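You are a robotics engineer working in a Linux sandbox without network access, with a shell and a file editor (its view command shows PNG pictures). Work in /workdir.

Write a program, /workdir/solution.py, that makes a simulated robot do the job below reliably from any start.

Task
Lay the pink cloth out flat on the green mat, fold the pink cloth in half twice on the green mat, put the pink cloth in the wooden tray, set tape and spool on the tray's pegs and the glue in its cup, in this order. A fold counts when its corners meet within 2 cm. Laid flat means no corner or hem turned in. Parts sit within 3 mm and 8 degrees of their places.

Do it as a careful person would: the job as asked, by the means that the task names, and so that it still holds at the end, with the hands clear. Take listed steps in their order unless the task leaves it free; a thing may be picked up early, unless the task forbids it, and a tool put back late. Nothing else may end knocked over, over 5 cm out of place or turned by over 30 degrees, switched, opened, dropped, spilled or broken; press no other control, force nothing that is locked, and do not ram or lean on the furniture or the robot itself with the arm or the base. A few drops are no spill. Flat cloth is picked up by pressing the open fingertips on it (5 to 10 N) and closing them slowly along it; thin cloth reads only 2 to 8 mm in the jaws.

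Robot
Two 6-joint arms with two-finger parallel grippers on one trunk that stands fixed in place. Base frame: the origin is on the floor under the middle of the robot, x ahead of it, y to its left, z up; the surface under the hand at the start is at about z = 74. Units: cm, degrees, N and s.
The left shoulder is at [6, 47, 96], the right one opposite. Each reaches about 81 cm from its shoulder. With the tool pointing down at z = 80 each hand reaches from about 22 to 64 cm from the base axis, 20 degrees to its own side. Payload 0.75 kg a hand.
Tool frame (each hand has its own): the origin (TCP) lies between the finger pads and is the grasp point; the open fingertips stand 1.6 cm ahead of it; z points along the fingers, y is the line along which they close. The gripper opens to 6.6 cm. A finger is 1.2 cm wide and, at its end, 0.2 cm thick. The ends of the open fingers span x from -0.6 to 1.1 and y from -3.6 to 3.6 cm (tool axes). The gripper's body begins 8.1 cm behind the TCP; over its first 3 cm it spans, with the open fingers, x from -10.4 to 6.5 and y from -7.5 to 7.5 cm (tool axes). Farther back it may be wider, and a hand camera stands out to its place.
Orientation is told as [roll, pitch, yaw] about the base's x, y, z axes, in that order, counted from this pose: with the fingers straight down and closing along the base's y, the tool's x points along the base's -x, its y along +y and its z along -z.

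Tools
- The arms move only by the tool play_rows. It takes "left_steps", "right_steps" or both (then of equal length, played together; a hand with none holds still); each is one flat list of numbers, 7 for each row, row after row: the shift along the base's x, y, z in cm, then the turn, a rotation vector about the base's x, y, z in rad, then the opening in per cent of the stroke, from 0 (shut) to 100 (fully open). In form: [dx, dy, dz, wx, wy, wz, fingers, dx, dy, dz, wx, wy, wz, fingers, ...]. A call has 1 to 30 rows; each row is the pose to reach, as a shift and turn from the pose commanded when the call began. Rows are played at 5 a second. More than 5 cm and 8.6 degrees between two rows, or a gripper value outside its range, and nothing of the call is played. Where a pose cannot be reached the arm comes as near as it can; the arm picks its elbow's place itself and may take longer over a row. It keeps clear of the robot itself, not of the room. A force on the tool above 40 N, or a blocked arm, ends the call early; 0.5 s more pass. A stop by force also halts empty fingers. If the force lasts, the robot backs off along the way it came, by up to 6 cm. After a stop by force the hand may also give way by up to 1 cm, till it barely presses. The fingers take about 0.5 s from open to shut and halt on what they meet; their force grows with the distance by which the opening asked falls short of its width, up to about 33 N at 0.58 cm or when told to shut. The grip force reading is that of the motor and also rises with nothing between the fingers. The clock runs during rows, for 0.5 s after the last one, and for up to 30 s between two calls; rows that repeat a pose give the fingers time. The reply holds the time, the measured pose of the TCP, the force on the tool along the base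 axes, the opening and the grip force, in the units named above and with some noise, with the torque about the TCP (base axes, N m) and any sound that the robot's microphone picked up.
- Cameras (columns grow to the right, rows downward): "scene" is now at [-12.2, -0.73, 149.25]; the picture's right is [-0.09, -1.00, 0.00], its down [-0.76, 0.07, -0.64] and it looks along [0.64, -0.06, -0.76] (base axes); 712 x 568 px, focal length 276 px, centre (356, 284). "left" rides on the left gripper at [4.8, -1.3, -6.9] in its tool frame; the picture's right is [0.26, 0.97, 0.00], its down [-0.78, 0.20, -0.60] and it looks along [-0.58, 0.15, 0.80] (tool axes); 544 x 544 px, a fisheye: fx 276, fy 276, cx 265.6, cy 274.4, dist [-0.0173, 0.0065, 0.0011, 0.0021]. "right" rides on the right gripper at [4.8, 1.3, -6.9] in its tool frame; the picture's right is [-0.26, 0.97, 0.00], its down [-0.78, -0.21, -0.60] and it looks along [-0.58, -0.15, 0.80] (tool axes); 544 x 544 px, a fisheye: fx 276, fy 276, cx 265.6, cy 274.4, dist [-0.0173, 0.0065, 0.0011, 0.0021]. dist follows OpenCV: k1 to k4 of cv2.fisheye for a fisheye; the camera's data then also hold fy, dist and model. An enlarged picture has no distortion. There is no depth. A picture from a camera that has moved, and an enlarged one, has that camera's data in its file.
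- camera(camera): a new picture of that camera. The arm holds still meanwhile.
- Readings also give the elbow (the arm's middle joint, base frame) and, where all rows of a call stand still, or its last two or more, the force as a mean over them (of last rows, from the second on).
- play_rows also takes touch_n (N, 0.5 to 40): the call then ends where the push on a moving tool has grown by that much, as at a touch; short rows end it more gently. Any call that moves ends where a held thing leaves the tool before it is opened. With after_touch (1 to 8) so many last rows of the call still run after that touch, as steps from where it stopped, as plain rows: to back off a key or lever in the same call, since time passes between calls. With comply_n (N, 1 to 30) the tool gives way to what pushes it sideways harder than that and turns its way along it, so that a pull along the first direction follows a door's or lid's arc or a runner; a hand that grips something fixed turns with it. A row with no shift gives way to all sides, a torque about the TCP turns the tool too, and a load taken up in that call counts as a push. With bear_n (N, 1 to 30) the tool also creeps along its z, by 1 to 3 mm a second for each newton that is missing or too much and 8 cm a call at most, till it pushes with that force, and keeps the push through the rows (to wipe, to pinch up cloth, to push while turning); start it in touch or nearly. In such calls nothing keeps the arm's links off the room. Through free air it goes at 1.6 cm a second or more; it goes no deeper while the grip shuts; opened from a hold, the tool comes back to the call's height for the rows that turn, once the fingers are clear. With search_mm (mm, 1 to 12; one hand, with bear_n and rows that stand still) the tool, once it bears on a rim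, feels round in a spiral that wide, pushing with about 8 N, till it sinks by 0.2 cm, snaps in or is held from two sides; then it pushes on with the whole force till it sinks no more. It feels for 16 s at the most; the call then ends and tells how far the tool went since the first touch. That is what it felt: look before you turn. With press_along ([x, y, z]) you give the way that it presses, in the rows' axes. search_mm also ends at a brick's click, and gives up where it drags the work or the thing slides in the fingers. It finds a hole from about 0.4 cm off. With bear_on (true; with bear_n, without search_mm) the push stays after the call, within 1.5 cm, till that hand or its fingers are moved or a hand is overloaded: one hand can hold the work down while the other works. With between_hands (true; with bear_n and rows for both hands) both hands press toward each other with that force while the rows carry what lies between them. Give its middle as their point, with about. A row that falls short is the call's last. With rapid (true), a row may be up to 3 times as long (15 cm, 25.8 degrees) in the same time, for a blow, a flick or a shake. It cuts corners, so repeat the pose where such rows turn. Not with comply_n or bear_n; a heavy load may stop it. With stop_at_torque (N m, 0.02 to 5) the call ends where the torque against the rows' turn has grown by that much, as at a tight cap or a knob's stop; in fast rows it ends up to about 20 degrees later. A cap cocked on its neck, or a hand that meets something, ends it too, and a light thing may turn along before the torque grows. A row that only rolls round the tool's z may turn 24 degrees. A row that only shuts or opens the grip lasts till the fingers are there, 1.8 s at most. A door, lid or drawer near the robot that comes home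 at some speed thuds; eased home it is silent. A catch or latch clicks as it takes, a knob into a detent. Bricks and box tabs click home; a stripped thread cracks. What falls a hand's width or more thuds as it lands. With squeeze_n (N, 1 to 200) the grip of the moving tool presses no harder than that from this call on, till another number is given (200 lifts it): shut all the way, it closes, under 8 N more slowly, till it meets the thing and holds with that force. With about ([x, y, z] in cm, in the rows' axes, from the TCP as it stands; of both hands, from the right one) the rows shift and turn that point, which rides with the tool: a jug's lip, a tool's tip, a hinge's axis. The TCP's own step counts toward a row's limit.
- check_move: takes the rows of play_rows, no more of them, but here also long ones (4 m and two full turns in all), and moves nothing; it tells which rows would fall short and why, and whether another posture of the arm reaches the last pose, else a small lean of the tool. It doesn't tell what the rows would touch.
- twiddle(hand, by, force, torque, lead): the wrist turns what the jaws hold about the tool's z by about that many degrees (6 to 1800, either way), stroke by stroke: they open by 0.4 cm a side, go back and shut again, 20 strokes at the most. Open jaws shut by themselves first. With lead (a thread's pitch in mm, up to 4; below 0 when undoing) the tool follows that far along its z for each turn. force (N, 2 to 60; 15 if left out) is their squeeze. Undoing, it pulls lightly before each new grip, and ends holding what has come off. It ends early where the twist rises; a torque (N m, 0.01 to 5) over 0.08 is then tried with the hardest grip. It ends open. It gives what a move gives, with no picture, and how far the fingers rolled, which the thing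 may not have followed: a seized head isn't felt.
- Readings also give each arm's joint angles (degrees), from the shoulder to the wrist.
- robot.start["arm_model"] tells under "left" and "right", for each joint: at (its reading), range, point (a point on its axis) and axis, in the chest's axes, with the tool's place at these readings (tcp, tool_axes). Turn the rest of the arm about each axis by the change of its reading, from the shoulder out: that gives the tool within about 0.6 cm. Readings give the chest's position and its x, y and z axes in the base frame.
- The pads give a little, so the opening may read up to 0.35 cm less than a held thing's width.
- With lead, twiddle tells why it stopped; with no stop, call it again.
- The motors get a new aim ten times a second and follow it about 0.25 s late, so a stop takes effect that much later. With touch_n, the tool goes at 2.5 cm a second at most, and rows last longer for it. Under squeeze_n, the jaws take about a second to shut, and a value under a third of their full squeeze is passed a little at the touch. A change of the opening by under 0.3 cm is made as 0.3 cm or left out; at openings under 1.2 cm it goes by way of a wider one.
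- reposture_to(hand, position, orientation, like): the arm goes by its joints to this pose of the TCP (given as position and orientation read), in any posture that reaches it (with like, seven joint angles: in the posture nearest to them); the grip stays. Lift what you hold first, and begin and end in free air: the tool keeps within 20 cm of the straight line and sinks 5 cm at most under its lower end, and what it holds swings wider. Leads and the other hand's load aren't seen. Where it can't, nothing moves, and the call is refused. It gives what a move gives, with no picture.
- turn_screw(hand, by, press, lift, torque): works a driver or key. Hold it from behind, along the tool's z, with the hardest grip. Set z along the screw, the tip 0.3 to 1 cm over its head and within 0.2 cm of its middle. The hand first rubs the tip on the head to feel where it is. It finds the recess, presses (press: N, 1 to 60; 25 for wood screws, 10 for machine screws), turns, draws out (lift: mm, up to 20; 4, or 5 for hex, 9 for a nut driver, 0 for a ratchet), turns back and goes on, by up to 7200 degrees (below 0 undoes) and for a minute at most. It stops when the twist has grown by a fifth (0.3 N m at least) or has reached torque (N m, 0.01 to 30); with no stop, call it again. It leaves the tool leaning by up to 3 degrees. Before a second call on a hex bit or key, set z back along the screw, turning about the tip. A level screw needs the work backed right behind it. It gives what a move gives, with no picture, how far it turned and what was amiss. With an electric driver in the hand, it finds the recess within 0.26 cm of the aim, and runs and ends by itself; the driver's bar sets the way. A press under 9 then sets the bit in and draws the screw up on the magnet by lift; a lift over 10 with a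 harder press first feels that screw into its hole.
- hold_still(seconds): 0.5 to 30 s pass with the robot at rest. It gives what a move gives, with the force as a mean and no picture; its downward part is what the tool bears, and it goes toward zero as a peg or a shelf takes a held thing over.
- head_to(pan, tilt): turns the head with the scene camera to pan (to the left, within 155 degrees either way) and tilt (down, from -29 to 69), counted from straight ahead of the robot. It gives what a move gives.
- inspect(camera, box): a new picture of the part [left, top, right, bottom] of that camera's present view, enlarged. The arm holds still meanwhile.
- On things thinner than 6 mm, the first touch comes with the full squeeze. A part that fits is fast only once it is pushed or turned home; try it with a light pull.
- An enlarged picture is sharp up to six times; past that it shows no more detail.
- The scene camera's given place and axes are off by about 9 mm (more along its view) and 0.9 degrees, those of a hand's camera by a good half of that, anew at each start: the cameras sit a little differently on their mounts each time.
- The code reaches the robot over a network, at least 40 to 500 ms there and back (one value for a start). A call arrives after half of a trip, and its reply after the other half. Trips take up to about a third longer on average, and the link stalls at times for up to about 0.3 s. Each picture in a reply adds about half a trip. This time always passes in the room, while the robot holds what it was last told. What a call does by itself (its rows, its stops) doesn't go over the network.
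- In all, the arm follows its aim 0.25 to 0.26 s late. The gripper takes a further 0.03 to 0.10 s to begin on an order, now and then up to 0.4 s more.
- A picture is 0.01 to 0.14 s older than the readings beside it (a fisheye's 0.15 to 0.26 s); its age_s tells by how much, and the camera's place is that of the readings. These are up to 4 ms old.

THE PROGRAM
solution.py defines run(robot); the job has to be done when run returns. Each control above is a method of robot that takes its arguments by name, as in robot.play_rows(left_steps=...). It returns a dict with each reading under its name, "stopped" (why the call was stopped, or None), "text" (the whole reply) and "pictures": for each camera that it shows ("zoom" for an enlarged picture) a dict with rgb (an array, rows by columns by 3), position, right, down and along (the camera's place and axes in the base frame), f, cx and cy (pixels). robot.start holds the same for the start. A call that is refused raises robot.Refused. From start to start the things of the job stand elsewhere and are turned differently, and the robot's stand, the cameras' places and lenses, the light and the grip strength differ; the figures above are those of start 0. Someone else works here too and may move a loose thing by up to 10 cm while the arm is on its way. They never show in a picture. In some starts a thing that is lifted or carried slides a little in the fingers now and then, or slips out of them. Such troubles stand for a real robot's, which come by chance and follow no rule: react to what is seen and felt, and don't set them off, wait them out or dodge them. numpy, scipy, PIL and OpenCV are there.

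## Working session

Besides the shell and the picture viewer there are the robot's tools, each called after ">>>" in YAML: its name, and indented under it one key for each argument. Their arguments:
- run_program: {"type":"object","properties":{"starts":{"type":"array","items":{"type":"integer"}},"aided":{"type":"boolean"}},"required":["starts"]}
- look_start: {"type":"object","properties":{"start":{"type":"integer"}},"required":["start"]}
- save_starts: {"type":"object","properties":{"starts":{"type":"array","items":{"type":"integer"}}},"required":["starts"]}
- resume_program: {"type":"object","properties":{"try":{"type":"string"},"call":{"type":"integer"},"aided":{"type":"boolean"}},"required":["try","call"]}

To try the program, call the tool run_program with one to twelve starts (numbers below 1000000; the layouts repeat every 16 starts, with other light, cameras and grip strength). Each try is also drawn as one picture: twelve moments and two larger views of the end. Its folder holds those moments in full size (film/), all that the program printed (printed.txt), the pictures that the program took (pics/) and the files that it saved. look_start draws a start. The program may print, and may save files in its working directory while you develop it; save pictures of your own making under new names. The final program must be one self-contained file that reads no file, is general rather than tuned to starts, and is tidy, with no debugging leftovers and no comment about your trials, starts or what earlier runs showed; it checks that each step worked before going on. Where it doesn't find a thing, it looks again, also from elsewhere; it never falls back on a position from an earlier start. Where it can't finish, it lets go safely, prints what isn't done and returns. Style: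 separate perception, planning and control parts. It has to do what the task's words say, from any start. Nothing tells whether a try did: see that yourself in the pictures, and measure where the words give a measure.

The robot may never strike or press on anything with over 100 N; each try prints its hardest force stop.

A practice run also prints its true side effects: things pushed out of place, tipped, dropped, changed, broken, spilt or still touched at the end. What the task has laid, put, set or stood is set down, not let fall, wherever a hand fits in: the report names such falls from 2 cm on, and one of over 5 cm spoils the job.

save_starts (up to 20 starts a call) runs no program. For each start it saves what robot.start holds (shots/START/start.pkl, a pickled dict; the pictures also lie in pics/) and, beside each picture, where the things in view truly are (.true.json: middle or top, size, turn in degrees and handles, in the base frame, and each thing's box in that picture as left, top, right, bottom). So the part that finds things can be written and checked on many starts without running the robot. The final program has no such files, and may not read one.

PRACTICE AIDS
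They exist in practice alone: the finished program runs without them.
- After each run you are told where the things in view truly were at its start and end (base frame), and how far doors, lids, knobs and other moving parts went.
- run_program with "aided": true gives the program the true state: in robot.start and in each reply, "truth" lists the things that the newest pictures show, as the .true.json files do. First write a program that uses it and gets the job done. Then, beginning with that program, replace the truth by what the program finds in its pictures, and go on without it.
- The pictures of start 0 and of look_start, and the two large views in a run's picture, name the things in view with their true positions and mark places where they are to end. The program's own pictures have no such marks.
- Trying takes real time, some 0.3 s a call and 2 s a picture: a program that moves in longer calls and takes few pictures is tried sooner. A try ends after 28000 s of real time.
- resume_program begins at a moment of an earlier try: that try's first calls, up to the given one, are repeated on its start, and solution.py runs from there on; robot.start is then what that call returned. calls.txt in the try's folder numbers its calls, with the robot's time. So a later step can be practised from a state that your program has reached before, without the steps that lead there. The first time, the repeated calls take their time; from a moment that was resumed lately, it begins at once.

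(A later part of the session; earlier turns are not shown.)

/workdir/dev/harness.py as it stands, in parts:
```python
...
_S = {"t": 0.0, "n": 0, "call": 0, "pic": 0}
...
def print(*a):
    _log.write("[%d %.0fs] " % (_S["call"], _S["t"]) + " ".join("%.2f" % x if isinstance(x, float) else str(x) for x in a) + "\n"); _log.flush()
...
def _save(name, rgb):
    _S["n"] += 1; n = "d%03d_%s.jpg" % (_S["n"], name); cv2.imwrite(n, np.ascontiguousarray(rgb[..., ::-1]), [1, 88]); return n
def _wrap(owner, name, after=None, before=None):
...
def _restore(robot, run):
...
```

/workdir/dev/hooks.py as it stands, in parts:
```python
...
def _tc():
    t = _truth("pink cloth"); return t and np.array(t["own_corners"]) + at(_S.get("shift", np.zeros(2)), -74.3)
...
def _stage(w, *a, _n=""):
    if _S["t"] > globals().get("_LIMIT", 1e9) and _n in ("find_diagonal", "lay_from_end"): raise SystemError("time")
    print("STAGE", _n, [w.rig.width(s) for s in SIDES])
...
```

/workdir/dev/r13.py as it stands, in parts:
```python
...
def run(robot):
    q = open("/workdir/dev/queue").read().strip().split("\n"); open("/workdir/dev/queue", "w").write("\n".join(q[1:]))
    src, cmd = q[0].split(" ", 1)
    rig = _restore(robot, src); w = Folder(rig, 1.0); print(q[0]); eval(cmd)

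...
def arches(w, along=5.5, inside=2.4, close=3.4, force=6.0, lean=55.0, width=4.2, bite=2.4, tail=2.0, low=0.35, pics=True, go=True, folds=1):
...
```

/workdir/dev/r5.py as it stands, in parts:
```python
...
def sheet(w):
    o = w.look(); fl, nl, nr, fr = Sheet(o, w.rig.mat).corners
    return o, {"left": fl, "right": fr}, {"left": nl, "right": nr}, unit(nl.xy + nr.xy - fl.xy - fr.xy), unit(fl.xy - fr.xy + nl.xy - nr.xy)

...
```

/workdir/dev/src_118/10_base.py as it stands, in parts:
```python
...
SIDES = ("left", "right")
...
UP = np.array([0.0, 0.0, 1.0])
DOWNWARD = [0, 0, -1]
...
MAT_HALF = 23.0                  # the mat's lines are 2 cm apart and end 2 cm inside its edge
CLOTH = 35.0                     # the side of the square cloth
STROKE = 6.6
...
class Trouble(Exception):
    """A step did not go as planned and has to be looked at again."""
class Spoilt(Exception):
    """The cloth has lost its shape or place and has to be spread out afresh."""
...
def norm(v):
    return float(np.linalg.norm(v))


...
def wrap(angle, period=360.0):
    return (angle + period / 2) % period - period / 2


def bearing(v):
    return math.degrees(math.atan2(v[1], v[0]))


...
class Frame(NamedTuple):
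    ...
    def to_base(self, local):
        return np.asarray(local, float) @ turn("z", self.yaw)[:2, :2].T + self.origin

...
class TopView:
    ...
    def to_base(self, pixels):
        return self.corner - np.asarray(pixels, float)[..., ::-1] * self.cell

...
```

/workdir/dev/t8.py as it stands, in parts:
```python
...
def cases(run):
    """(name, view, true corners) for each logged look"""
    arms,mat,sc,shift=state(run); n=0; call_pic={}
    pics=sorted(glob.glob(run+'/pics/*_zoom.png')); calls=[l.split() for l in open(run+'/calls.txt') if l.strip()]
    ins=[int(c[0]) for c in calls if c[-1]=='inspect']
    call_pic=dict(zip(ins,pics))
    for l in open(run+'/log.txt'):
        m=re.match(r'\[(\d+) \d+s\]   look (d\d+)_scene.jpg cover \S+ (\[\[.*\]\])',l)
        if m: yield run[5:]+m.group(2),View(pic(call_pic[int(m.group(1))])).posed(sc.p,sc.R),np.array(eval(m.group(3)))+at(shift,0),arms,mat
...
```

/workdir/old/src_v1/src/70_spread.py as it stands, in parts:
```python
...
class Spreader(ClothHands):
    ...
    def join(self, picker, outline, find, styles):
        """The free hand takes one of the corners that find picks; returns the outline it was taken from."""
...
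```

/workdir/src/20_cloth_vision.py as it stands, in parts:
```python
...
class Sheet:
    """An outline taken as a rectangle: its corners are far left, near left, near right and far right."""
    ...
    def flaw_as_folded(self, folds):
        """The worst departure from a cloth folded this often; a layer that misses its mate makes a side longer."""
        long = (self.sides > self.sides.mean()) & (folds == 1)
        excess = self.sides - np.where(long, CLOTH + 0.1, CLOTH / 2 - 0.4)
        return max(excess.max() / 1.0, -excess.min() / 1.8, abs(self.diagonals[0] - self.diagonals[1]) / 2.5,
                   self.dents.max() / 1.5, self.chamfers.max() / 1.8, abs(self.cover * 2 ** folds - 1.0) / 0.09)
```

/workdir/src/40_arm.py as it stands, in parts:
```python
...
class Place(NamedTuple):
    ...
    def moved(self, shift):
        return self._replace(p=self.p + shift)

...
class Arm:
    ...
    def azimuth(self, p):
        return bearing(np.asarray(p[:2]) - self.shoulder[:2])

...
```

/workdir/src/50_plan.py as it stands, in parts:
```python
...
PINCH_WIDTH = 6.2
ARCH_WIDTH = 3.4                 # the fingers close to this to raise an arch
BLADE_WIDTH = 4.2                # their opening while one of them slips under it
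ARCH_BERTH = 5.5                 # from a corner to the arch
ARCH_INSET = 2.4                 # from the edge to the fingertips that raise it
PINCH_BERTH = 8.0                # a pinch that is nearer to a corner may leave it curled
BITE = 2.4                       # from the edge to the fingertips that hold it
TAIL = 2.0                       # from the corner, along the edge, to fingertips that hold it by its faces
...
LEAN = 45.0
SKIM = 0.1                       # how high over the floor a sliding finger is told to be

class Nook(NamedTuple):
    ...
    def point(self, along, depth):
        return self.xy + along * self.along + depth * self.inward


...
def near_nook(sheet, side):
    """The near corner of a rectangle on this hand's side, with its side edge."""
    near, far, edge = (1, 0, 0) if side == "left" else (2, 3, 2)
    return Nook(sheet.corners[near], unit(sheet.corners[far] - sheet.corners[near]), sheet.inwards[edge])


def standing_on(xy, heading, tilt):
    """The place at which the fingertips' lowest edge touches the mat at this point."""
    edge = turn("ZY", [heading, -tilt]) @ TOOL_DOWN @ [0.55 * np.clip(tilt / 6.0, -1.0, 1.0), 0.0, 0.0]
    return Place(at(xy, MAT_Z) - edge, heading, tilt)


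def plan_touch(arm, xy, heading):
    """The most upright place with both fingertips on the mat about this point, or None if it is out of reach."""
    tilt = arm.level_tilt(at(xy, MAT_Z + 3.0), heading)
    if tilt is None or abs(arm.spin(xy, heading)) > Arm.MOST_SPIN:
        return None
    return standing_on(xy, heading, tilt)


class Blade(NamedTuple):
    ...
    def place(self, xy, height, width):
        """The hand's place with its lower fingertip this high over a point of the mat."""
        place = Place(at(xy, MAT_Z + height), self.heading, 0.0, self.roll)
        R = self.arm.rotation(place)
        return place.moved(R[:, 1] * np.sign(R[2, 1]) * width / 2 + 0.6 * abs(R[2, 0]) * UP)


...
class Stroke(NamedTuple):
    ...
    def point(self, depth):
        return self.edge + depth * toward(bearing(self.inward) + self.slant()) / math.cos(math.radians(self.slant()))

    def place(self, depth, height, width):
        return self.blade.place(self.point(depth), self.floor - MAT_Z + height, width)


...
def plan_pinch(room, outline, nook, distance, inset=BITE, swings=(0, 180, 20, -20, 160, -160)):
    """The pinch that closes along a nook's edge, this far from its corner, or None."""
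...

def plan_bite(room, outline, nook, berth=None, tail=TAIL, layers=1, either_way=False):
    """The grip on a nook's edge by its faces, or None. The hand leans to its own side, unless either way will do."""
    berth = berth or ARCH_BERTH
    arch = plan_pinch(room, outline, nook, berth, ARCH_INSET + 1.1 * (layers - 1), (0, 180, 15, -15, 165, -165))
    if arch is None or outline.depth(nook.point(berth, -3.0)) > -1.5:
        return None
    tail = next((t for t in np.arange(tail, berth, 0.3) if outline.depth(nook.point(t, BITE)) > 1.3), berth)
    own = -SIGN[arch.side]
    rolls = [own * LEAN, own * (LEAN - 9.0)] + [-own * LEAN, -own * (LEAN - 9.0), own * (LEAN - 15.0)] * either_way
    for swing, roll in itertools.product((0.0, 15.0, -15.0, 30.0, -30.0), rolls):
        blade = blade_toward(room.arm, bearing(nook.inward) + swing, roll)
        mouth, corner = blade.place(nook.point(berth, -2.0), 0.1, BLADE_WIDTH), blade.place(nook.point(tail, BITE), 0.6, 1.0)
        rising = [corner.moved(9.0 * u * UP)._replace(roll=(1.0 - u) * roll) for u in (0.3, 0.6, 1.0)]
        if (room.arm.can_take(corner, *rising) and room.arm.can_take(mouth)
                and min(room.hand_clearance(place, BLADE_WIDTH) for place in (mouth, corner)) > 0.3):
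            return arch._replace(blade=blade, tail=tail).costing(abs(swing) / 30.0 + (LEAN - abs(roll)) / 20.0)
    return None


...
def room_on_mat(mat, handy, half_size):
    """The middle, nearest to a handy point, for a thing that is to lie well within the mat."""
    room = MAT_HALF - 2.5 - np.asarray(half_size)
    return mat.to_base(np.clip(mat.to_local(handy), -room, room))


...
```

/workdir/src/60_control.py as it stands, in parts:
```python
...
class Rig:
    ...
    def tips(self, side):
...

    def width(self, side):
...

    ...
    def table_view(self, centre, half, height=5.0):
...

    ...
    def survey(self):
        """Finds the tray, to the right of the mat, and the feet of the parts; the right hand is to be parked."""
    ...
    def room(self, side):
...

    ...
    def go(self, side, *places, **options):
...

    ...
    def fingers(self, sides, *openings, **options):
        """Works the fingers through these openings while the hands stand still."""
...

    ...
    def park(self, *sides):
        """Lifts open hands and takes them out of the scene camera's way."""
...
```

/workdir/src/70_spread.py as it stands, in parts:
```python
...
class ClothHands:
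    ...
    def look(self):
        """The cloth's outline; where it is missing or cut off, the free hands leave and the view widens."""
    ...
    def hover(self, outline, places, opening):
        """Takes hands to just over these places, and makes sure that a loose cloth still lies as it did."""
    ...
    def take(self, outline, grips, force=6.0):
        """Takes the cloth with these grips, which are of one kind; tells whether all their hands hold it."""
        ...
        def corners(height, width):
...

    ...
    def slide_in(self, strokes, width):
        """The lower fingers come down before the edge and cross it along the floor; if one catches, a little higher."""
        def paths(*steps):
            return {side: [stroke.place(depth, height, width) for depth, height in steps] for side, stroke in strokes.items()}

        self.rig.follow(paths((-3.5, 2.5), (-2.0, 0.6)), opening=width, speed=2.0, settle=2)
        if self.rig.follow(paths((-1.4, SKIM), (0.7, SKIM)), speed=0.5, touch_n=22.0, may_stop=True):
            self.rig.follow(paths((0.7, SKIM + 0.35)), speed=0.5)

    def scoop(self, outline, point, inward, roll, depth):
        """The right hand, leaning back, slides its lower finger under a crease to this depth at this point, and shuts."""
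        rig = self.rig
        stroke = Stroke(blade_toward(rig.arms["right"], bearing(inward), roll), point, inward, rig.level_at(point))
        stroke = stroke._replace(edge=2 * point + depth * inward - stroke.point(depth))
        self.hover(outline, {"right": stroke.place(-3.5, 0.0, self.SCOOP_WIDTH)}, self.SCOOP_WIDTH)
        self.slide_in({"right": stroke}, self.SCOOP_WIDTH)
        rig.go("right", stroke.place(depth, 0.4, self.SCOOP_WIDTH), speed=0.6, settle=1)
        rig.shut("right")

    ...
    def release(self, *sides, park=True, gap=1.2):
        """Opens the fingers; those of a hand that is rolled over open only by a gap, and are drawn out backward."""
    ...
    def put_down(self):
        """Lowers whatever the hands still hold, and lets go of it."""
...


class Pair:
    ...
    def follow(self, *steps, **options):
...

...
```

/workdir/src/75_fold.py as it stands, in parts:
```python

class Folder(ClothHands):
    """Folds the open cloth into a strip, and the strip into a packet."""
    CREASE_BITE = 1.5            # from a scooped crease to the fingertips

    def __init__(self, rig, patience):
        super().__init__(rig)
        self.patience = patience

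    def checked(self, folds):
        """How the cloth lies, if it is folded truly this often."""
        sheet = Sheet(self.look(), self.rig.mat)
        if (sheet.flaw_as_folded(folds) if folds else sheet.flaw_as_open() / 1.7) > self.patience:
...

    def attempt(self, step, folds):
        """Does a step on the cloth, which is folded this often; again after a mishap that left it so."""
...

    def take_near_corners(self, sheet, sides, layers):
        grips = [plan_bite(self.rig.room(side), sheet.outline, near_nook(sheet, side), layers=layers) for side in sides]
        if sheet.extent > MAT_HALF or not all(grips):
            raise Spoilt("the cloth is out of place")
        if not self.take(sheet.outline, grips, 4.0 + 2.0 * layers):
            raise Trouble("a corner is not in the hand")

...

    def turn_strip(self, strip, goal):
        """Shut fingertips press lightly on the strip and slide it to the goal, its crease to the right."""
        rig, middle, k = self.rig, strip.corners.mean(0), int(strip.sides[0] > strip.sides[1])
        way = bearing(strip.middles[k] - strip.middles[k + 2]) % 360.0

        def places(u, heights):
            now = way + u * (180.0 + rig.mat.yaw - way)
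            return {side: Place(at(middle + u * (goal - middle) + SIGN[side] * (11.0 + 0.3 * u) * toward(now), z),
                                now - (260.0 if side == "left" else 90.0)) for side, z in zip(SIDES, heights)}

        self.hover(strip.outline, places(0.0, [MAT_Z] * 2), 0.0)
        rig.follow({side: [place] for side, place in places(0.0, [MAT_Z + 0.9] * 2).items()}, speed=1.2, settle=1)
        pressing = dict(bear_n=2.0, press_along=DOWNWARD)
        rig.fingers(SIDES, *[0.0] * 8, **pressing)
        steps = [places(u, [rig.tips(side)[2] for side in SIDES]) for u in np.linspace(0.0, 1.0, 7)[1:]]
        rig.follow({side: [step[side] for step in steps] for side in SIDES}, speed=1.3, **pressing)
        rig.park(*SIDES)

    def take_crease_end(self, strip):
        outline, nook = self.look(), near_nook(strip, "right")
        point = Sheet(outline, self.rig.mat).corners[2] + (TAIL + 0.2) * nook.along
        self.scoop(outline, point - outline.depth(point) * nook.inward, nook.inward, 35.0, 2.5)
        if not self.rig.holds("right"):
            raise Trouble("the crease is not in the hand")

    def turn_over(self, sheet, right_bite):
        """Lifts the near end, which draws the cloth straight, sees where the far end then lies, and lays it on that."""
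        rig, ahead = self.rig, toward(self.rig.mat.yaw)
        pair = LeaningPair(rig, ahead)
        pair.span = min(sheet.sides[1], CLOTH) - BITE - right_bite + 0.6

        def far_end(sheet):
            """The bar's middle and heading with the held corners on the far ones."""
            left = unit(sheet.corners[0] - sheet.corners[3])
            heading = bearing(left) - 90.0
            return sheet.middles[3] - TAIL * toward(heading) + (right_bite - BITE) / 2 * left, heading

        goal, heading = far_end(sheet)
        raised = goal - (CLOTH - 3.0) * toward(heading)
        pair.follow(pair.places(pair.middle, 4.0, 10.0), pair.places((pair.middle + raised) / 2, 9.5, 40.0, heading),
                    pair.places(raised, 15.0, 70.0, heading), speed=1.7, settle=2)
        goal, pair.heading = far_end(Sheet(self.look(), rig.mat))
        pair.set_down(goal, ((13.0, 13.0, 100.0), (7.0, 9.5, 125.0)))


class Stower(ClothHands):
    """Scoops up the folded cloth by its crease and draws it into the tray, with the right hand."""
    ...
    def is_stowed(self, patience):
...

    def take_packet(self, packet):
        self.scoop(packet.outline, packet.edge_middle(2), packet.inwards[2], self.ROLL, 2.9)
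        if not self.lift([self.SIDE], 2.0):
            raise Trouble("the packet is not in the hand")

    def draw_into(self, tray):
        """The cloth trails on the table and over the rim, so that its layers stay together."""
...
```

```bash
cd /workdir; sed -n '/STAGE turn_strip/,$p' runs/119_start8/log.txt | cut -c1-230 | head -90; cat dev/mont.py
```

```text
[118 264s] STAGE turn_strip [1.24, 1.15]
[125 284s]   look d019_scene.jpg cover 0.49 [[65.6, 4.3, 74.3], [31.5, 7.5, 74.7], [31.0, 7.8, 74.9], [65.1, 4.8, 74.3]] 0.50
[125 284s]   folded? 1 flaw 0.34 cover 0.487 sides [34.57 17.16 34.88 17.29] diag [38.97 38.56] dents [0.3  0.   0.06 0.11] cham [0.61 0.33 0.24 0.24] ext 19.8 mid [46.66 -2.91] TRUE gap 0.7 far-near L [ 0.5 -0.3 -0.2] R [ 0.5 -0.
[132 302s]      mouth [('l', array([40.72,  6.36, 76.72]), array([1.7, 0.5, 2.5]))] [array([-0.09, -1.  ])] ['d020_mouth_l.jpg']
[133 306s]      slid None [('l', array([1.06, 0.66, 0.27]), -38, array([5.3, 1.5, 2. ]))]
[133 306s]      vary {'ARCH_BERTH': 8.0, 'ARCH_INSET': 2.4, 'ARCH_WIDTH': 2.4, 'SKIM': -0.15}
[135 310s]      atcorner [('l', array([31.56,  4.49,  0.61]), array([-0.59, -0.24,  0.17]))] 
[136 311s]   take [('left', 'B-45/-5', array([38.01,  2.93]), -95, 0, 0.3)] -> True [0.15, 0.0]
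[136 311s] STAGE take_crease_end [0.15, 0.0]
[137 311s]   look d021_scene.jpg cover 0.49 [[64.1, 5.3, 74.3], [29.6, 5.1, 75.3], [28.5, 5.0, 75.7], [63.3, 5.9, 74.3]] 0.52
[140 317s]      mouth [('r', array([ 33.86, -12.82,  75.93]), array([-2.2, -2.4,  3.4]))] [array([0.1, 1. ])] ['d022_mouth_r.jpg']
[141 319s]    STOP stopped in row 6 (right hand): the force on the tool changed by as much as was asked; the commanded pose now lies on the row's line, as far along as the tool got
[141 319s]      slid stopped [('r', array([ 1.67, -2.58,  0.21]), 38, array([ 1.1,  2.3, -1.2]))]
[142 321s]      slid None [('r', array([-0.03, -0.18,  0.31]), 38, array([-3.5, -4.7,  3.4]))]
[142 321s]      vary {'ARCH_BERTH': 8.0, 'ARCH_INSET': 2.4, 'ARCH_WIDTH': 2.4, 'SKIM': 0.1}
[143 323s]      atcorner [('r', array([30.42, -9.55,  0.33]), array([ 0.09, -0.08, -0.07]))] 
[144 324s]   scooped 0.00
[144 324s] folding: the crease is not in the hand
[148 332s]   look d023_scene.jpg cover 0.49 [[64.0, 5.1, 74.3], [29.3, 5.6, 74.6], [28.5, 5.8, 74.9], [63.2, 5.7, 74.3]] 0.53
[148 332s]   folded? 1 flaw 0.40 cover 0.490 sides [35.19 17.15 34.9  17.42] diag [39.19 38.96] dents [0.25 0.17 0.19 0.08] cham [0.71 0.36 0.27 0.21] ext 20.6 mid [45.32 -3.42] TRUE gap 1.0 far-near L [ 0.8 -0.2 -0.3] R [ 0.8 -0.
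[155 349s]      mouth [('l', array([35.14,  5.42, 76.7 ]), array([-4.2,  3.5,  3.7]))] [array([-0.01, -1.  ])] ['d024_mouth_l.jpg']
[156 352s]    STOP stopped in row 6 (left hand): the force on the tool changed by as much as was asked; the commanded pose now lies on the row's line, as far along as the tool got
[156 352s]      slid stopped [('l', array([2.02, 2.06, 0.27]), -38, array([ 0.5, -1. ,  0.9]))]
[157 353s]      slid None [('l', array([1.49, 0.87, 0.27]), -38, array([-4.4, 15.1, 15.6]))]
[157 353s]      vary {'ARCH_BERTH': 5.5, 'ARCH_INSET': 2.4, 'ARCH_WIDTH': 3.4, 'SKIM': -0.15}
[159 357s]      atcorner [('l', array([29.3 ,  2.88,  0.69]), array([-0.6 , -0.17,  0.23]))] 
[160 358s]   take [('left', 'B-45/0', array([33.4 ,  2.87]), -91, 0, 0.3)] -> True [0.22, 1.21]
[160 358s] STAGE take_crease_end [0.22, 1.21]
[161 358s]   look d025_scene.jpg cover 0.48 [[62.7, 5.9, 74.3], [27.9, 4.0, 76.8], [27.2, 3.8, 77.0], [61.7, 6.5, 74.3]] 0.51
[164 364s]      mouth [('r', array([ 32.67, -12.81,  75.51]), array([-1.4, -1.6,  3.2]))] [array([0.02, 1.  ])] ['d026_mouth_r.jpg']
[165 365s]    STOP stopped in row 3 (right hand): the force on the tool changed by as much as was asked; the commanded pose now lies on the row's line, as far along as the tool got
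[165 365s]      slid stopped [('r', array([ 2.14, -2.53,  0.21]), 38, array([-1.2,  1.3,  1.2]))]
[166 367s]      slid None [('r', array([ 0.12, -0.02,  0.22]), 38, array([-3.6, -3.8,  5.6]))]
[166 367s]      vary {'ARCH_BERTH': 5.5, 'ARCH_INSET': 1.5, 'ARCH_WIDTH': 2.4, 'SKIM': -0.15}
[167 369s]      atcorner [('r', array([29.25, -9.71,  0.27]), array([ 0.02, -0.02, -0.13]))] 
[168 370s]   scooped 0.19
[168 370s] STAGE turn_over [0.22, 0.19]
[170 374s]   look d027_scene.jpg cover 0.25 [[53.5, 5.1, 74.3], [28.5, 3.1, 92.2], [28.5, 3.1, 92.5], [52.3, 5.7, 74.3]] 0.38
[181 394s]   look d029_scene.jpg cover 0.25 [[55.3, 7.4, 74.3], [54.2, 8.2, 74.8], [55.0, 8.4, 74.6], [54.1, 7.9, 74.4]] 0.26
[181 394s]   folded? 2 flaw 1.27 cover 0.246 sides [17.55 17.7  16.81 18.37] diag [24.08 25.7 ] dents [0.1  0.15 0.05 1.11] cham [0.82 0.44 0.01 1.65] ext 18.3 mid [47.   -1.26] TRUE gap 1.4 far-near L [-0.8 -0.2  0.2] R [ 1.2 -0.
[181 394s] starting over (not really) the cloth does not lie true after 2 folds
[183 396s] SURVEY Frame(origin=array([ 54.82, -47.3 ]), yaw=np.float64(-0.831312088664629)) [('tape', array([-8.99, -1.65]), ([29.6, -40.5, 74.8], 0)), ('spool', array([-9.55, -2.69]), ([29.0, -49.8, 76.0], 0)), ('glue', array([-8
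[184 396s]   look d030_scene.jpg cover 0.25 [[55.3, 7.4, 74.3], [54.2, 8.2, 74.8], [55.0, 8.4, 74.6], [54.1, 7.9, 74.4]] 0.26
[184 396s]   folded? 2 flaw 1.26 cover 0.247 sides [17.52 17.7  16.83 18.36] diag [24.11 25.67] dents [0.1  0.17 0.05 1.1 ] cham [0.81 0.43 0.04 1.63] ext 18.3 mid [46.98 -1.27] TRUE gap 1.4 far-near L [-0.8 -0.2  0.2] R [ 1.2 -0.
[184 396s] STAGE take_packet [6.23, 6.17]
[188 403s]      mouth [('r', array([ 51.37, -10.92,  75.54]), array([1.1, 0.7, 2.8]))] [array([-0.,  1.])] ['d031_mouth_r.jpg']
[189 406s]      slid None [('r', array([ 0.93, -1.05,  0.1 ]), 35, array([11.1,  4.3, -2.2]))]
[189 406s]      vary {'ARCH_BERTH': 5.5, 'ARCH_INSET': 2.4, 'ARCH_WIDTH': 2.4, 'SKIM': 0.1}
[190 408s]      atcorner [('r', array([46.97, -6.69,  0.1 ]), array([-0.91,  0.67, -0.32]))] 
[191 409s]   scooped 0.25
[192 410s] STAGE draw_into [6.23, 0.22]
[196 419s]      TIGHT -0.9 [array([ 55.81, -47.61,  79.3 ]), array([ 55.7 , -54.61,  75.8 ])]
[198 424s]      TIGHT 0.1 [array([ 55.65, -58.11,  80.8 ]), array([ 55.65, -58.11,  87.5 ])]
[202 430s] SURVEY Frame(origin=array([ 54.83, -47.31]), yaw=np.float64(-0.8387732052425099)) [('tape', array([-9.  , -1.64]), ([29.6, -40.5, 74.8], 0)), ('spool', array([-9.54, -2.69]), ([29.0, -49.8, 76.0], 0)), ('glue', array([-
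[203 430s]   look d032_scene.jpg cover 0.26 [[63.7, -38.0, 74.6], [64.1, -39.1, 74.6], [65.5, -41.0, 74.6], [64.0, -40.7, 74.7]] 0.26
[203 430s]   folded? 2 flaw 2.21 cover 0.264 sides [17.31 19.31 16.96 18.99] diag [25.64 25.75] dents [0.08 0.17 0.27 0.6 ] cham [1.73 0.69 1.22 0.26] ext 10.0 mid [ 54.82 -47.04] TRUE gap 3.5 far-near L [-1.4  1.9  0. ] R [-0.3  
[203 430s] STOWED True
[203 430s] STAGE run [6.23, 2.05]
[204 430s] SURVEY Frame(origin=array([ 54.82, -47.31]), yaw=np.float64(-0.8567604144074857)) [('tape', array([-9.  , -1.64]), ([29.6, -40.5, 74.8], 0)), ('spool', array([-9.55, -2.69]), ([29.0, -49.8, 76.0], 0)), ('glue', array([-
[204 430s]   grasp tape Place(p=array([ 28.62, -40.36,  74.35]), heading=0, tilt=0, roll=0.0) clear 2.32
[206 434s]    fit tape d033_tape.jpg refit [ 0.2  -0.06 -0.  ] axis [0. 0.] local [-8.8 -1.7] z 74.00 truth ([29.6, -40.5, 74.8], 0)
[210 441s]   picked 5.18 Hold(foot=array([-0.46,  0.  ,  0.23]), axis=array([ 0., -0., -1.]))
[213 445s]    tray (array([ 0.14, -0.14]), np.float64(0.11))
[213 445s]    fit tape d034_tape.jpg moved [ 0.11 -0.02 -0.02] share 0.85 axis [ 1.35 -0.01] local [-0.1  -0.03] z 77.41 truth ([38.5, -39.0, 78.3], 1)
[217 452s]      sink None [ 0.12  0.   -1.13] [-3.4, -1.6, 2.6] 5.18
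[218 452s]    tray (array([ 0.03, -0.01]), np.float64(-0.03))
[218 452s]    fit tape d035_tape.jpg moved [-0.03 -0.02 -0.01] share 0.90 axis [ 0.53 -0.03] local [ 0.06 -0.03] z 75.52 truth ([38.6, -39.0, 76.4], 1)
[219 453s]      TIGHT -1.1 [array([ 37.26, -38.98,  74.74])]
[219 453s]   inserted True
[223 458s] SURVEY Frame(origin=array([ 54.63, -47.28]), yaw=np.float64(-0.5236822620211067)) [('tape', array([-0.08, -0.09]), ([38.3, -39.1, 75.3], 0)), ('spool', array([-9.37, -2.57]), ([29.0, -49.8, 76.0], 0)), ('glue', array([-
[223 458s]   grasp spool Place(p=array([ 27.92, -49.6 ,  74.6 ]), heading=-90, tilt=0, roll=0.0) clear 0.90
[225 463s]    fit spool d036_spool.jpg refit [ 0.13 -0.25 -0.01] axis [0. 0.] local [-9.23 -2.81] z 73.99 truth ([29.0, -49.8, 76.0], 0)
[229 470s]   picked 3.72 Hold(foot=array([-0.21,  0.  ,  0.47]), axis=array([ 0., -0., -1.]))
[232 475s]    tray (array([ 0.15, -0.24]), np.float64(-0.03))
[232 475s]    fit spool d037_spool.jpg moved [ 0.02 -0.04 -0.09] share 0.76 axis [-1.1  -0.02] local [-0.35  0.21] z 78.40 truth ([38.0, -47.0, 80.5], 1)
[237 484s]    STOP stopped in row 5 (right hand): the force on the tool changed by as much as was asked; the commanded pose now lies on the row's line, as far along as the tool got
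[237 484s]      sink stopped in row 5 (right hand): the force on the tool changed by as much as was asked; the commanded pose now lies on the row's line, as far along as the tool got [ 0.09 -0.24 -0.43] [-2.0, 1.3, 3.0] 3.72
[238 493s]    STOP stopped in row 3 (right hand): it sank and bears again, or is held from two sides; the commanded pose is now the measured one
[238 493s]    TEXT ['the right tool went since the first touch: [0.06, 0.62, -3.02]']
[239 493s]    tray (array([0.16, 0.37]), np.float64(-0.55))
[239 493s]    fit spool d038_spool.jpg moved [ 0.02  0.02 -0.01] share 0.69 axis [-1.36  0.17] local [ 0.15 -0.15] z 74.33 truth ([38.5, -46.8, 76.5], 0)
[240 494s]      TIGHT -0.3 [array([ 37.41, -46.79,  75.08])]
[240 494s]   inserted True
[244 499s] SURVEY Frame(origin=array([ 54.34, -47.03]), yaw=np.float64(-1.372347843377405)) [('tape', array([-0.04, -0.09]), ([38.2, -38.5, 75.3], 0)), ('spool', array([-0.08,  0.11]), ([38.1, -46.7, 76.5], 0)), ('glue', array([-7
[244 499s]   grasp glue Place(p=array([ 29.32, -55.56,  77.  ]), heading=0, tilt=0, roll=0.0) clear 3.82
[246 502s]    fit glue d039_glue.jpg refit [-0.04 -0.21 -0.  ] axis [0. 0.] local [-7.53 -1.34] z 74.00 truth ([30.4, -55.7, 78.7], 0)
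[250 511s]   picked 3.25 Hold(foot=array([-0.59,  0.  ,  2.81]), axis=array([ 0.01, -0.  , -1.  ]))
[253 514s]    tray (array([ 0.11, -0.21]), np.float64(-0.09))
[253 514s]    fit glue d040_glue.jpg moved [ 0.19 -0.04 -0.07] share 0.86 axis [0.95 0.08] local [-0.07  0.04] z 77.49 truth ([37.9, -54.6, 82.3], 0)
[257 521s]    STOP stopped in row 6 (right hand): the force on the tool changed by as much as was asked; the commanded pose now lies on the row's line, as far along as the tool got
import sys
from PIL import Image, ImageDraw
def mont(files,out,cols=3,w=None):
    ims=[Image.open(f).convert('RGB') for f in files]
    if w: ims=[i.resize((w,int(i.height*w/i.width)),Image.LANCZOS) for i in ims]
    W=max(i.width for i in ims);H=max(i.height for i in ims)
    M=Image.new('RGB',(W*min(cols,len(ims)),H*((len(ims)+cols-1)//cols)))
    for k,(i,f) in enumerate(zip(ims,files)):
        ImageDraw.Draw(i).text((3,3),'/'.join(f.split('/')[-3:]).replace('pics/',''),fill=(255,255,0))
        M.paste(i,((k%cols)*W,(k//cols)*H))
    M.save(out)
if __name__=='__main__':
    mont(sys.argv[4:],sys.argv[1],int(sys.argv[2]),int(sys.argv[3]) or None)
```

```bash
cd /workdir; python3 dev/mont.py /tmp/m.png 4 450 runs/119_start8/d019* runs/119_start8/d020* runs/119_start8/d021* runs/119_start8/d022* runs/119_start8/d025* runs/119_start8/d027* runs/119_start8/d028* runs/119_start8/d029* runs/119_start8/d031* runs/119_start8/d032* runs/119_start10/d0*zoom* | head; ls runs/119_start8/
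```

```text
calls.txt
d001_scene.jpg
d002_mouth_l.jpg
d003_scene.jpg
d004_mouth_r.jpg
d005_scene.jpg
d006_mouth_r.jpg
d007_scene.jpg
d008_scene.jpg
d009_mouth_l.jpg
d010_mouth_r.jpg
d011_scene.jpg
d012_scene.jpg
d013_mouth_l.jpg
d014_mouth_r.jpg
d015_scene.jpg
d016_zoom.jpg
d017_zoom.jpg
d018_scene.jpg
d019_scene.jpg
d020_mouth_l.jpg
d021_scene.jpg
d022_mouth_r.jpg
d023_scene.jpg
d024_mouth_l.jpg
d025_scene.jpg
d026_mouth_r.jpg
d027_scene.jpg
d028_zoom.jpg
d029_scene.jpg
d030_scene.jpg
d031_mouth_r.jpg
d032_scene.jpg
d033_tape.jpg
d034_tape.jpg
d035_tape.jpg
d036_spool.jpg
d037_spool.jpg
d038_spool.jpg
d039_glue.jpg
d040_glue.jpg
d041_glue.jpg
film
film.png
log.txt
pics
printed.txt
solution.py
state.pkl
```

View /tmp/m.png

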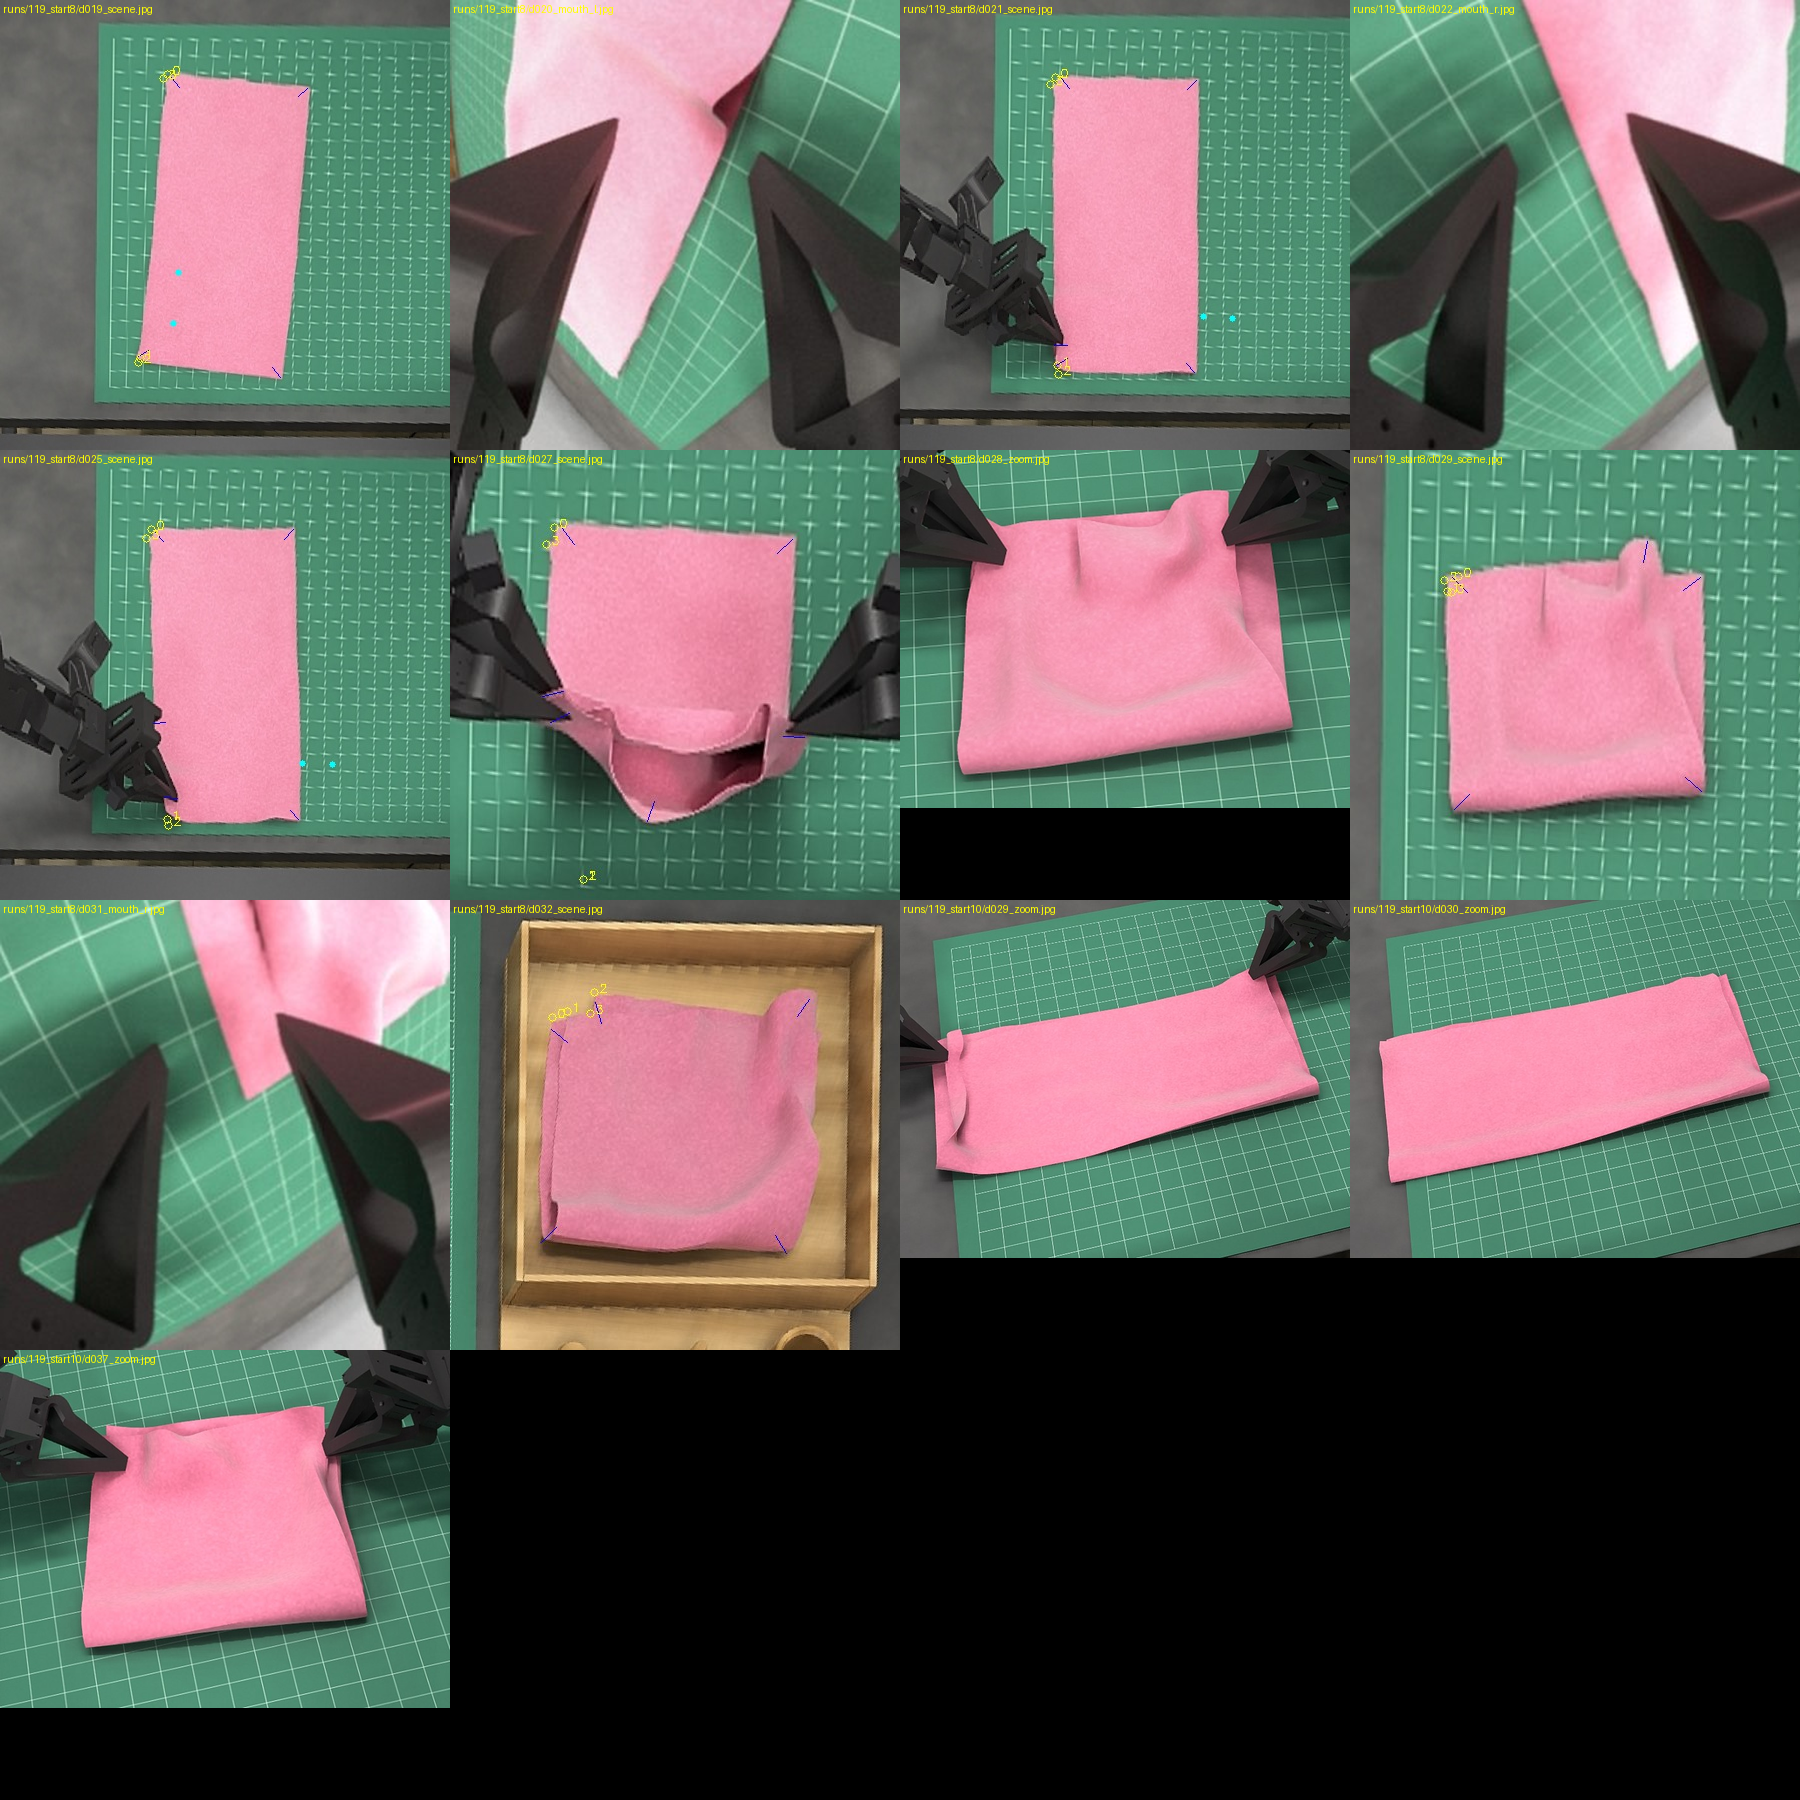

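```bash
cd /workdir; cp -r src dev/src_119
python3 - <<'E'
import re
def sub(f, a, b, n=1):
    s = open(f).read(); assert s.count(a) >= 1, (f, a); open(f, "w").write(s.replace(a, b, n))
P="src/50_plan.py"
sub(P, "ARCH_WIDTH = 3.4 ", "ARCH_WIDTH = 2.4 ")
sub(P, "ARCH_INSET = 2.4 ", "ARCH_INSET = 2.2 ")
sub(P, "SKIM = 0.1  ", "SKIM = 0.35 ")
sub(P, "def plan_bite(room, outline, nook, berth=None, tail=TAIL, layers=1, either_way=False):", "def plan_bite(room, outline, nook, berth=ARCH_BERTH, tail=TAIL, either_way=False):")
sub(P, "    berth = berth or ARCH_BERTH\n    arch = plan_pinch(room, outline, nook, berth, ARCH_INSET + 1.1 * (layers - 1), (0, 180, 15, -15, 165, -165))", "    arch = plan_pinch(room, outline, nook, berth, ARCH_INSET, (0, 180, 15, -15, 165, -165))")
S="src/70_spread.py"
sub(S, """        self.rig.follow(paths((-3.5, 2.5), (-2.0, 0.6)), opening=width, speed=2.0, settle=2)
        if self.rig.follow(paths((-1.4, SKIM), (0.7, SKIM)), speed=0.5, touch_n=22.0, may_stop=True):
            self.rig.follow(paths((0.7, SKIM + 0.35)), speed=0.5)
""", """        rig = self.rig
        rig.follow(paths((-3.5, 2.5), (-2.0, 0.8)), opening=width, speed=2.0, settle=2)
        if rig.follow(paths((-1.4, SKIM), (0.7, SKIM)), speed=0.5, touch_n=22.0, may_stop=True):
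            rig.follow({side: [rig.place(side).moved(0.6 * UP), *path] for side, path in paths((0.7, SKIM + 0.3)).items()},
                       speed=0.5)
""")
F="src/75_fold.py"
s = open(F).read()
a = s.index("    def take_near_corners"); b = s.index("    def turn_strip")
s = s[:a] + '''    def take_near_corners(self, sheet):
        """On a strip the hands lean apart while they raise the arches."""
        grips = [plan_bite(self.rig.room(side), sheet.outline, near_nook(sheet, side)) for side in SIDES]
        if sheet.extent > MAT_HALF or not all(grips):
            raise Spoilt("the cloth is out of place")
        if sheet.sides[1] < 0.7 * CLOTH:
            grips = [grip._replace(stand=standing_on(grip.nook.point(ARCH_BERTH, STRIP_INSET), bearing(grip.nook.inward), STRIP_TILT))
                     for grip in grips]
        if not self.take(sheet.outline, grips, STRIP_FORCE):
            raise Trouble("a corner is not in the hand")

    def fold_once(self, sheet):
        self.take_near_corners(sheet)
        self.turn_over(sheet)
        self.release(*SIDES)

    def fold_again(self, strip):
        """Turns the strip lengthwise, takes its near end by the faces, and turns that over onto the far end."""
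        goal = room_on_mat(self.rig.mat, (46.5, -3.0), (CLOTH / 2, CLOTH / 4))
        if norm(strip.corners.mean(0) - goal) > 2.0 or strip.sides[0] < strip.sides[1]:
            self.turn_strip(strip, goal)
            strip = self.checked(1)
        self.take_near_corners(strip)
        self.turn_over(strip)
        self.release(*SIDES, gap=1.6)

''' + s[b:]
a = s.index("    def take_crease_end"); b = s.index("    def turn_over")
s = s[:a] + s[b:]
s = s.replace("    CREASE_BITE = 1.5            # from a scooped crease to the fingertips\n", "")
s = s.replace("def turn_over(self, sheet, right_bite):", "def turn_over(self, sheet):")
s = s.replace("- BITE - right_bite + 0.6", "- 2 * BITE + 0.6")
s = s.replace(" + (right_bite - BITE) / 2 * left, heading", ", heading")
s = s.replace('''        rig = self.rig
        for _ in range(4):
            rig.survey()
''', '''        rig = self.rig
        self.turn_packet(Sheet(self.look(), rig.mat))
        for _ in range(4):
            rig.survey()
''')
s = s.replace('''    def take_packet(self, packet):''', '''    def turn_packet(self, packet):
        """Open fingertips press lightly on the packet's middle and turn it, so that its last crease faces the tray."""
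        rig, side, arm = self.rig, self.SIDE, self.rig.arms[self.SIDE]
        middle, goal = packet.corners.mean(0), rig.tray.to_base([-1.0, 31.0])
        first, turning = arm.azimuth(middle) - 35.0, wrap(rig.tray.yaw + 90.0 - bearing(packet.inwards[1]))
        places = [plan_touch(arm, middle + u * (goal - middle), first + u * turning) for u in np.linspace(0.0, 1.0, 7)]
        if not all(places):
            raise Spoilt("the folded cloth is out of reach")
        self.hover(packet.outline, {side: places[0]}, STROKE)
        rig.go(side, places[0].moved(1.5 * UP), speed=1.2, settle=1)
        pressing = dict(bear_n=PACKET_FORCE, press_along=DOWNWARD)
        rig.fingers([side], *[STROKE] * 10, **pressing)
        rise = rig.tips(side)[2] - places[0].p[2]
        rig.go(side, *[place.moved(rise * UP) for place in places[1:]], speed=1.0, **pressing)
        rig.park(side)

    def take_packet(self, packet):''')
s = s.replace("class Folder(ClothHands):", "STRIP_INSET, STRIP_TILT, STRIP_FORCE, PACKET_FORCE = 2.4, 33.0, 6.0, 2.0\n\n\nclass Folder(ClothHands):")
open(F, "w").write(s)
E
cat >> dev/hooks.py <<'E'
def _held(rig, text, save=False):
    if "order" not in _S: return
    v = rig.table_view(np.array([46.0, -4.0]), (21.0, 22.0), 14.0)
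    c = _tc()
    if c is None: return
    c = c[_S["order"]]; tips = [rig.tips(s) - [0, 0, 74.3] for s in SIDES]
    strip = norm(tips[0] - tips[1]) < 22
    rel = [c[0] - tips[0], c[1] - tips[0]] if strip else [c[1] - tips[0], c[2] - tips[1]]
    far = [c[3], c[2]] if strip else [c[0], c[3]]
    print("  HELD", text, _save(text, v.rgb) if save else "", "corner-tips", *[r.round(1) for r in rel], "tips", *[t.round(1) for t in tips], "far", *[f.round(1) for f in far], [rig.width(s) for s in SIDES])
_wrap(Folder, "turn_over", lambda r, w, *a: _held(w.rig, "down"), lambda w, *a: _held(w.rig, "shut", True))
_wrap(LeaningPair, "set_down", None, lambda p, goal, approach: len(approach) < 4 and (_held(p.rig, "raised", True), print("   goal", goal, p.heading, p.span)))
_wrap(Stower, "turn_packet", None, lambda w, *a: _stage(w, _n="turn_packet"))
E
cat > dev/r14.py <<'E'
_ZOOM = True
_HANDPICS = True
def run(robot):
    q = open("/workdir/dev/queue").read().strip().split("\n"); open("/workdir/dev/queue", "w").write("\n".join(q[1:]))
    src, cmd = q[0].split(" ", 1)
    rig = _restore(robot, src); print(q[0], _time.strftime("%H:%M:%S"))
    exec(cmd, globals(), dict(rig=rig, F=Folder(rig, 3.0), S=Stower(rig)))
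    print(_time.strftime("%H:%M:%S"))

def G(**k): globals().update(k)

def order(w):
    sh = Sheet(w.look(), w.rig.mat); c = _tc()[:, :2]
    if sh.cover > 0.6: _S["order"] = [int(np.argmin(np.linalg.norm(c - p, axis=1))) for p in sh.corners]
    else:
        m = [re.search(r"\[\[.*\]\]", l).group(0) for l in last_flat()]
        c = np.array(eval(m[-1]))[:, :2]; c = c - c.mean(0)
        _S["order"] = [int(np.argmax(c @ w)) for w in Sheet.DIAGONALS]

import re
def last_flat(run="119"):
    L = open("/workdir/runs/%s_start%s/log.txt" % (run, _START)).read().split("\n")
    k = [i for i, l in enumerate(L) if "flat? True" in l][0]
    return [l for l in L[:k] if " look " in l][-1:]

def fold2(F): order(F); F.attempt(F.fold_again, 1); F.checked(2)
def stow(S):
    order(S); S.turn_packet(Sheet(S.look(), S.rig.mat)); S.rig.survey(); p = Sheet(S.look(), S.rig.mat); p.flaw_as_folded(2)
    S.take_packet(p); S.draw_into(S.rig.tray); S.put_down(); S.is_stowed(3.0)
E
dev/build.sh r14; printf '119 fold2(F); stow(S)\n119 fold2(F); stow(S)\n119 fold2(F); stow(S)\n' > dev/queue; python3 dev/t7.py 2>&1 | tail -20
```

```text
(42, 5) -40 None
(50, 8) 0 [('left', 'B-45/0', array([38.  , 23.32]), -89, 0, 0.3), ('right', 'B+45/1', array([37.73, -7.42]), 91, 0, 0.3)]
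(50, 8) 20 [('left', 'B-36/5', array([33.54, 18.32]), -69, 0, 1.1), ('right', 'B+45/18', array([ 44.29, -10.25]), 108, 0, 0.4)]
(50, 8) 40 [('left', 'P', array([32.89, 13.48]), -49, 0, 0.0), ('right', 'P', array([52.19, -9.28]), 111, 14, 1.4)]
(50, 8) -20 [('left', 'B-45/-18', array([44.25, 26.43]), -109, 0, 0.5), ('right', 'B+36/-6', array([33.37, -2.2 ]), 69, 0, 1.0)]
(50, 8) -40 [('left', 'P', array([52.41, 25.76]), -130, 0, 0.7), ('right', 'P', array([32.98,  2.48]), 51, 0, 0.1)]
lay_from_end ok 51 0.6s {('left', np.float64(30.0), np.float64(10.0), np.float64(75.0)): (0.0, array([ -41.,   46.,  108., -101.,   33.,   51.]))}
[('left', 'B-45/15', array([59.98,  8.74]), -75, 30, 1.9), ('right', 'B+36/0', array([ 59.82, -20.92]), 90, 12, 1.2)]
lay_from_end ok 50 0.6s {}
find_diagonal TROUBLE the cloth has slipped out
find_end TROUBLE the cloth has slipped out
fold_once ok 45 0.5s {('left', np.float64(30.0), np.float64(10.0), np.float64(75.0)): (0.0, array([ -41.,   46.,  109., -101.,   33.,   52.]))}
0.6963303849931108
turn_strip ok 19 0.2s {}
0.9015388392791301
fold_again ok 45 0.4s {('right', np.float64(30.0), np.float64(-10.0), np.float64(80.0)): (0.0, array([ 42.,  41., 112., 101.,  32., -48.])), ('left', np.float64(30.0), np.float64(5.0), np.float64(75.0)): (0.0, array([ -49.,   49.,  101., -101.,   29.,   44.])), ('right', np.float64(30.0), np.float64(-10.0), np.float64(75.0)): (0.0, array([ 42.,  45., 111., 104.,  34., -55.]))}
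0.8867972309574021
take_packet ok 12 0.1s {}
draw_into ok 14 0.1s {}
fetch ok 7 0.0s {}
```

>>> resume_program:
  try: "119_start8"
  call: 125
  aided: true

```text
start 8: the program ran to its end; ended at 385 s after 58 calls; force stops 0; side effects: none; picture: runs/120_start8/film.png
truly, at the start (base frame, cm): pink cloth middle [53.9, 31.2, 76.5], its own corners [[45.2, 40.0, 74.8], [48.9, 30.3, 75.6], [44.3, 20.4, 75.1], [58.6, 35.4, 75.2]], 24% lying open; green mat top [49.0, -10.0, 74.2], turned -90.0 degrees; wooden tray top [56.0, -47.0, 74.5], turned -90.0 degrees; narrow green tape roll middle [29.6, -40.5, 74.8], turned 172.0 degrees; copper wire spool middle [29.0, -49.8, 76.0], turned -179.0 degrees; small white glue bottle middle [30.4, -55.7, 78.7], turned -61.0 degrees; wooden tray middle [51.5, -47.0, 75.7], turned -90.0 degrees
truly, at the end (base frame, cm): pink cloth middle [56.2, -46.5, 75.0], its own corners [[49.1, -37.5, 74.6], [49.9, -38.2, 74.9], [50.2, -35.7, 74.6], [48.6, -37.8, 74.6]], 26% lying open; green mat top [49.0, -10.0, 74.2], turned -90.0 degrees; wooden tray top [55.9, -47.2, 74.5], turned -90.0 degrees; narrow green tape roll middle [29.6, -40.5, 74.8], turned 172.0 degrees; copper wire spool middle [29.0, -49.8, 76.0], turned -179.0 degrees; small white glue bottle middle [30.4, -55.7, 78.7], turned -61.0 degrees; wooden tray middle [51.4, -47.2, 75.7], turned -90.0 degrees
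```

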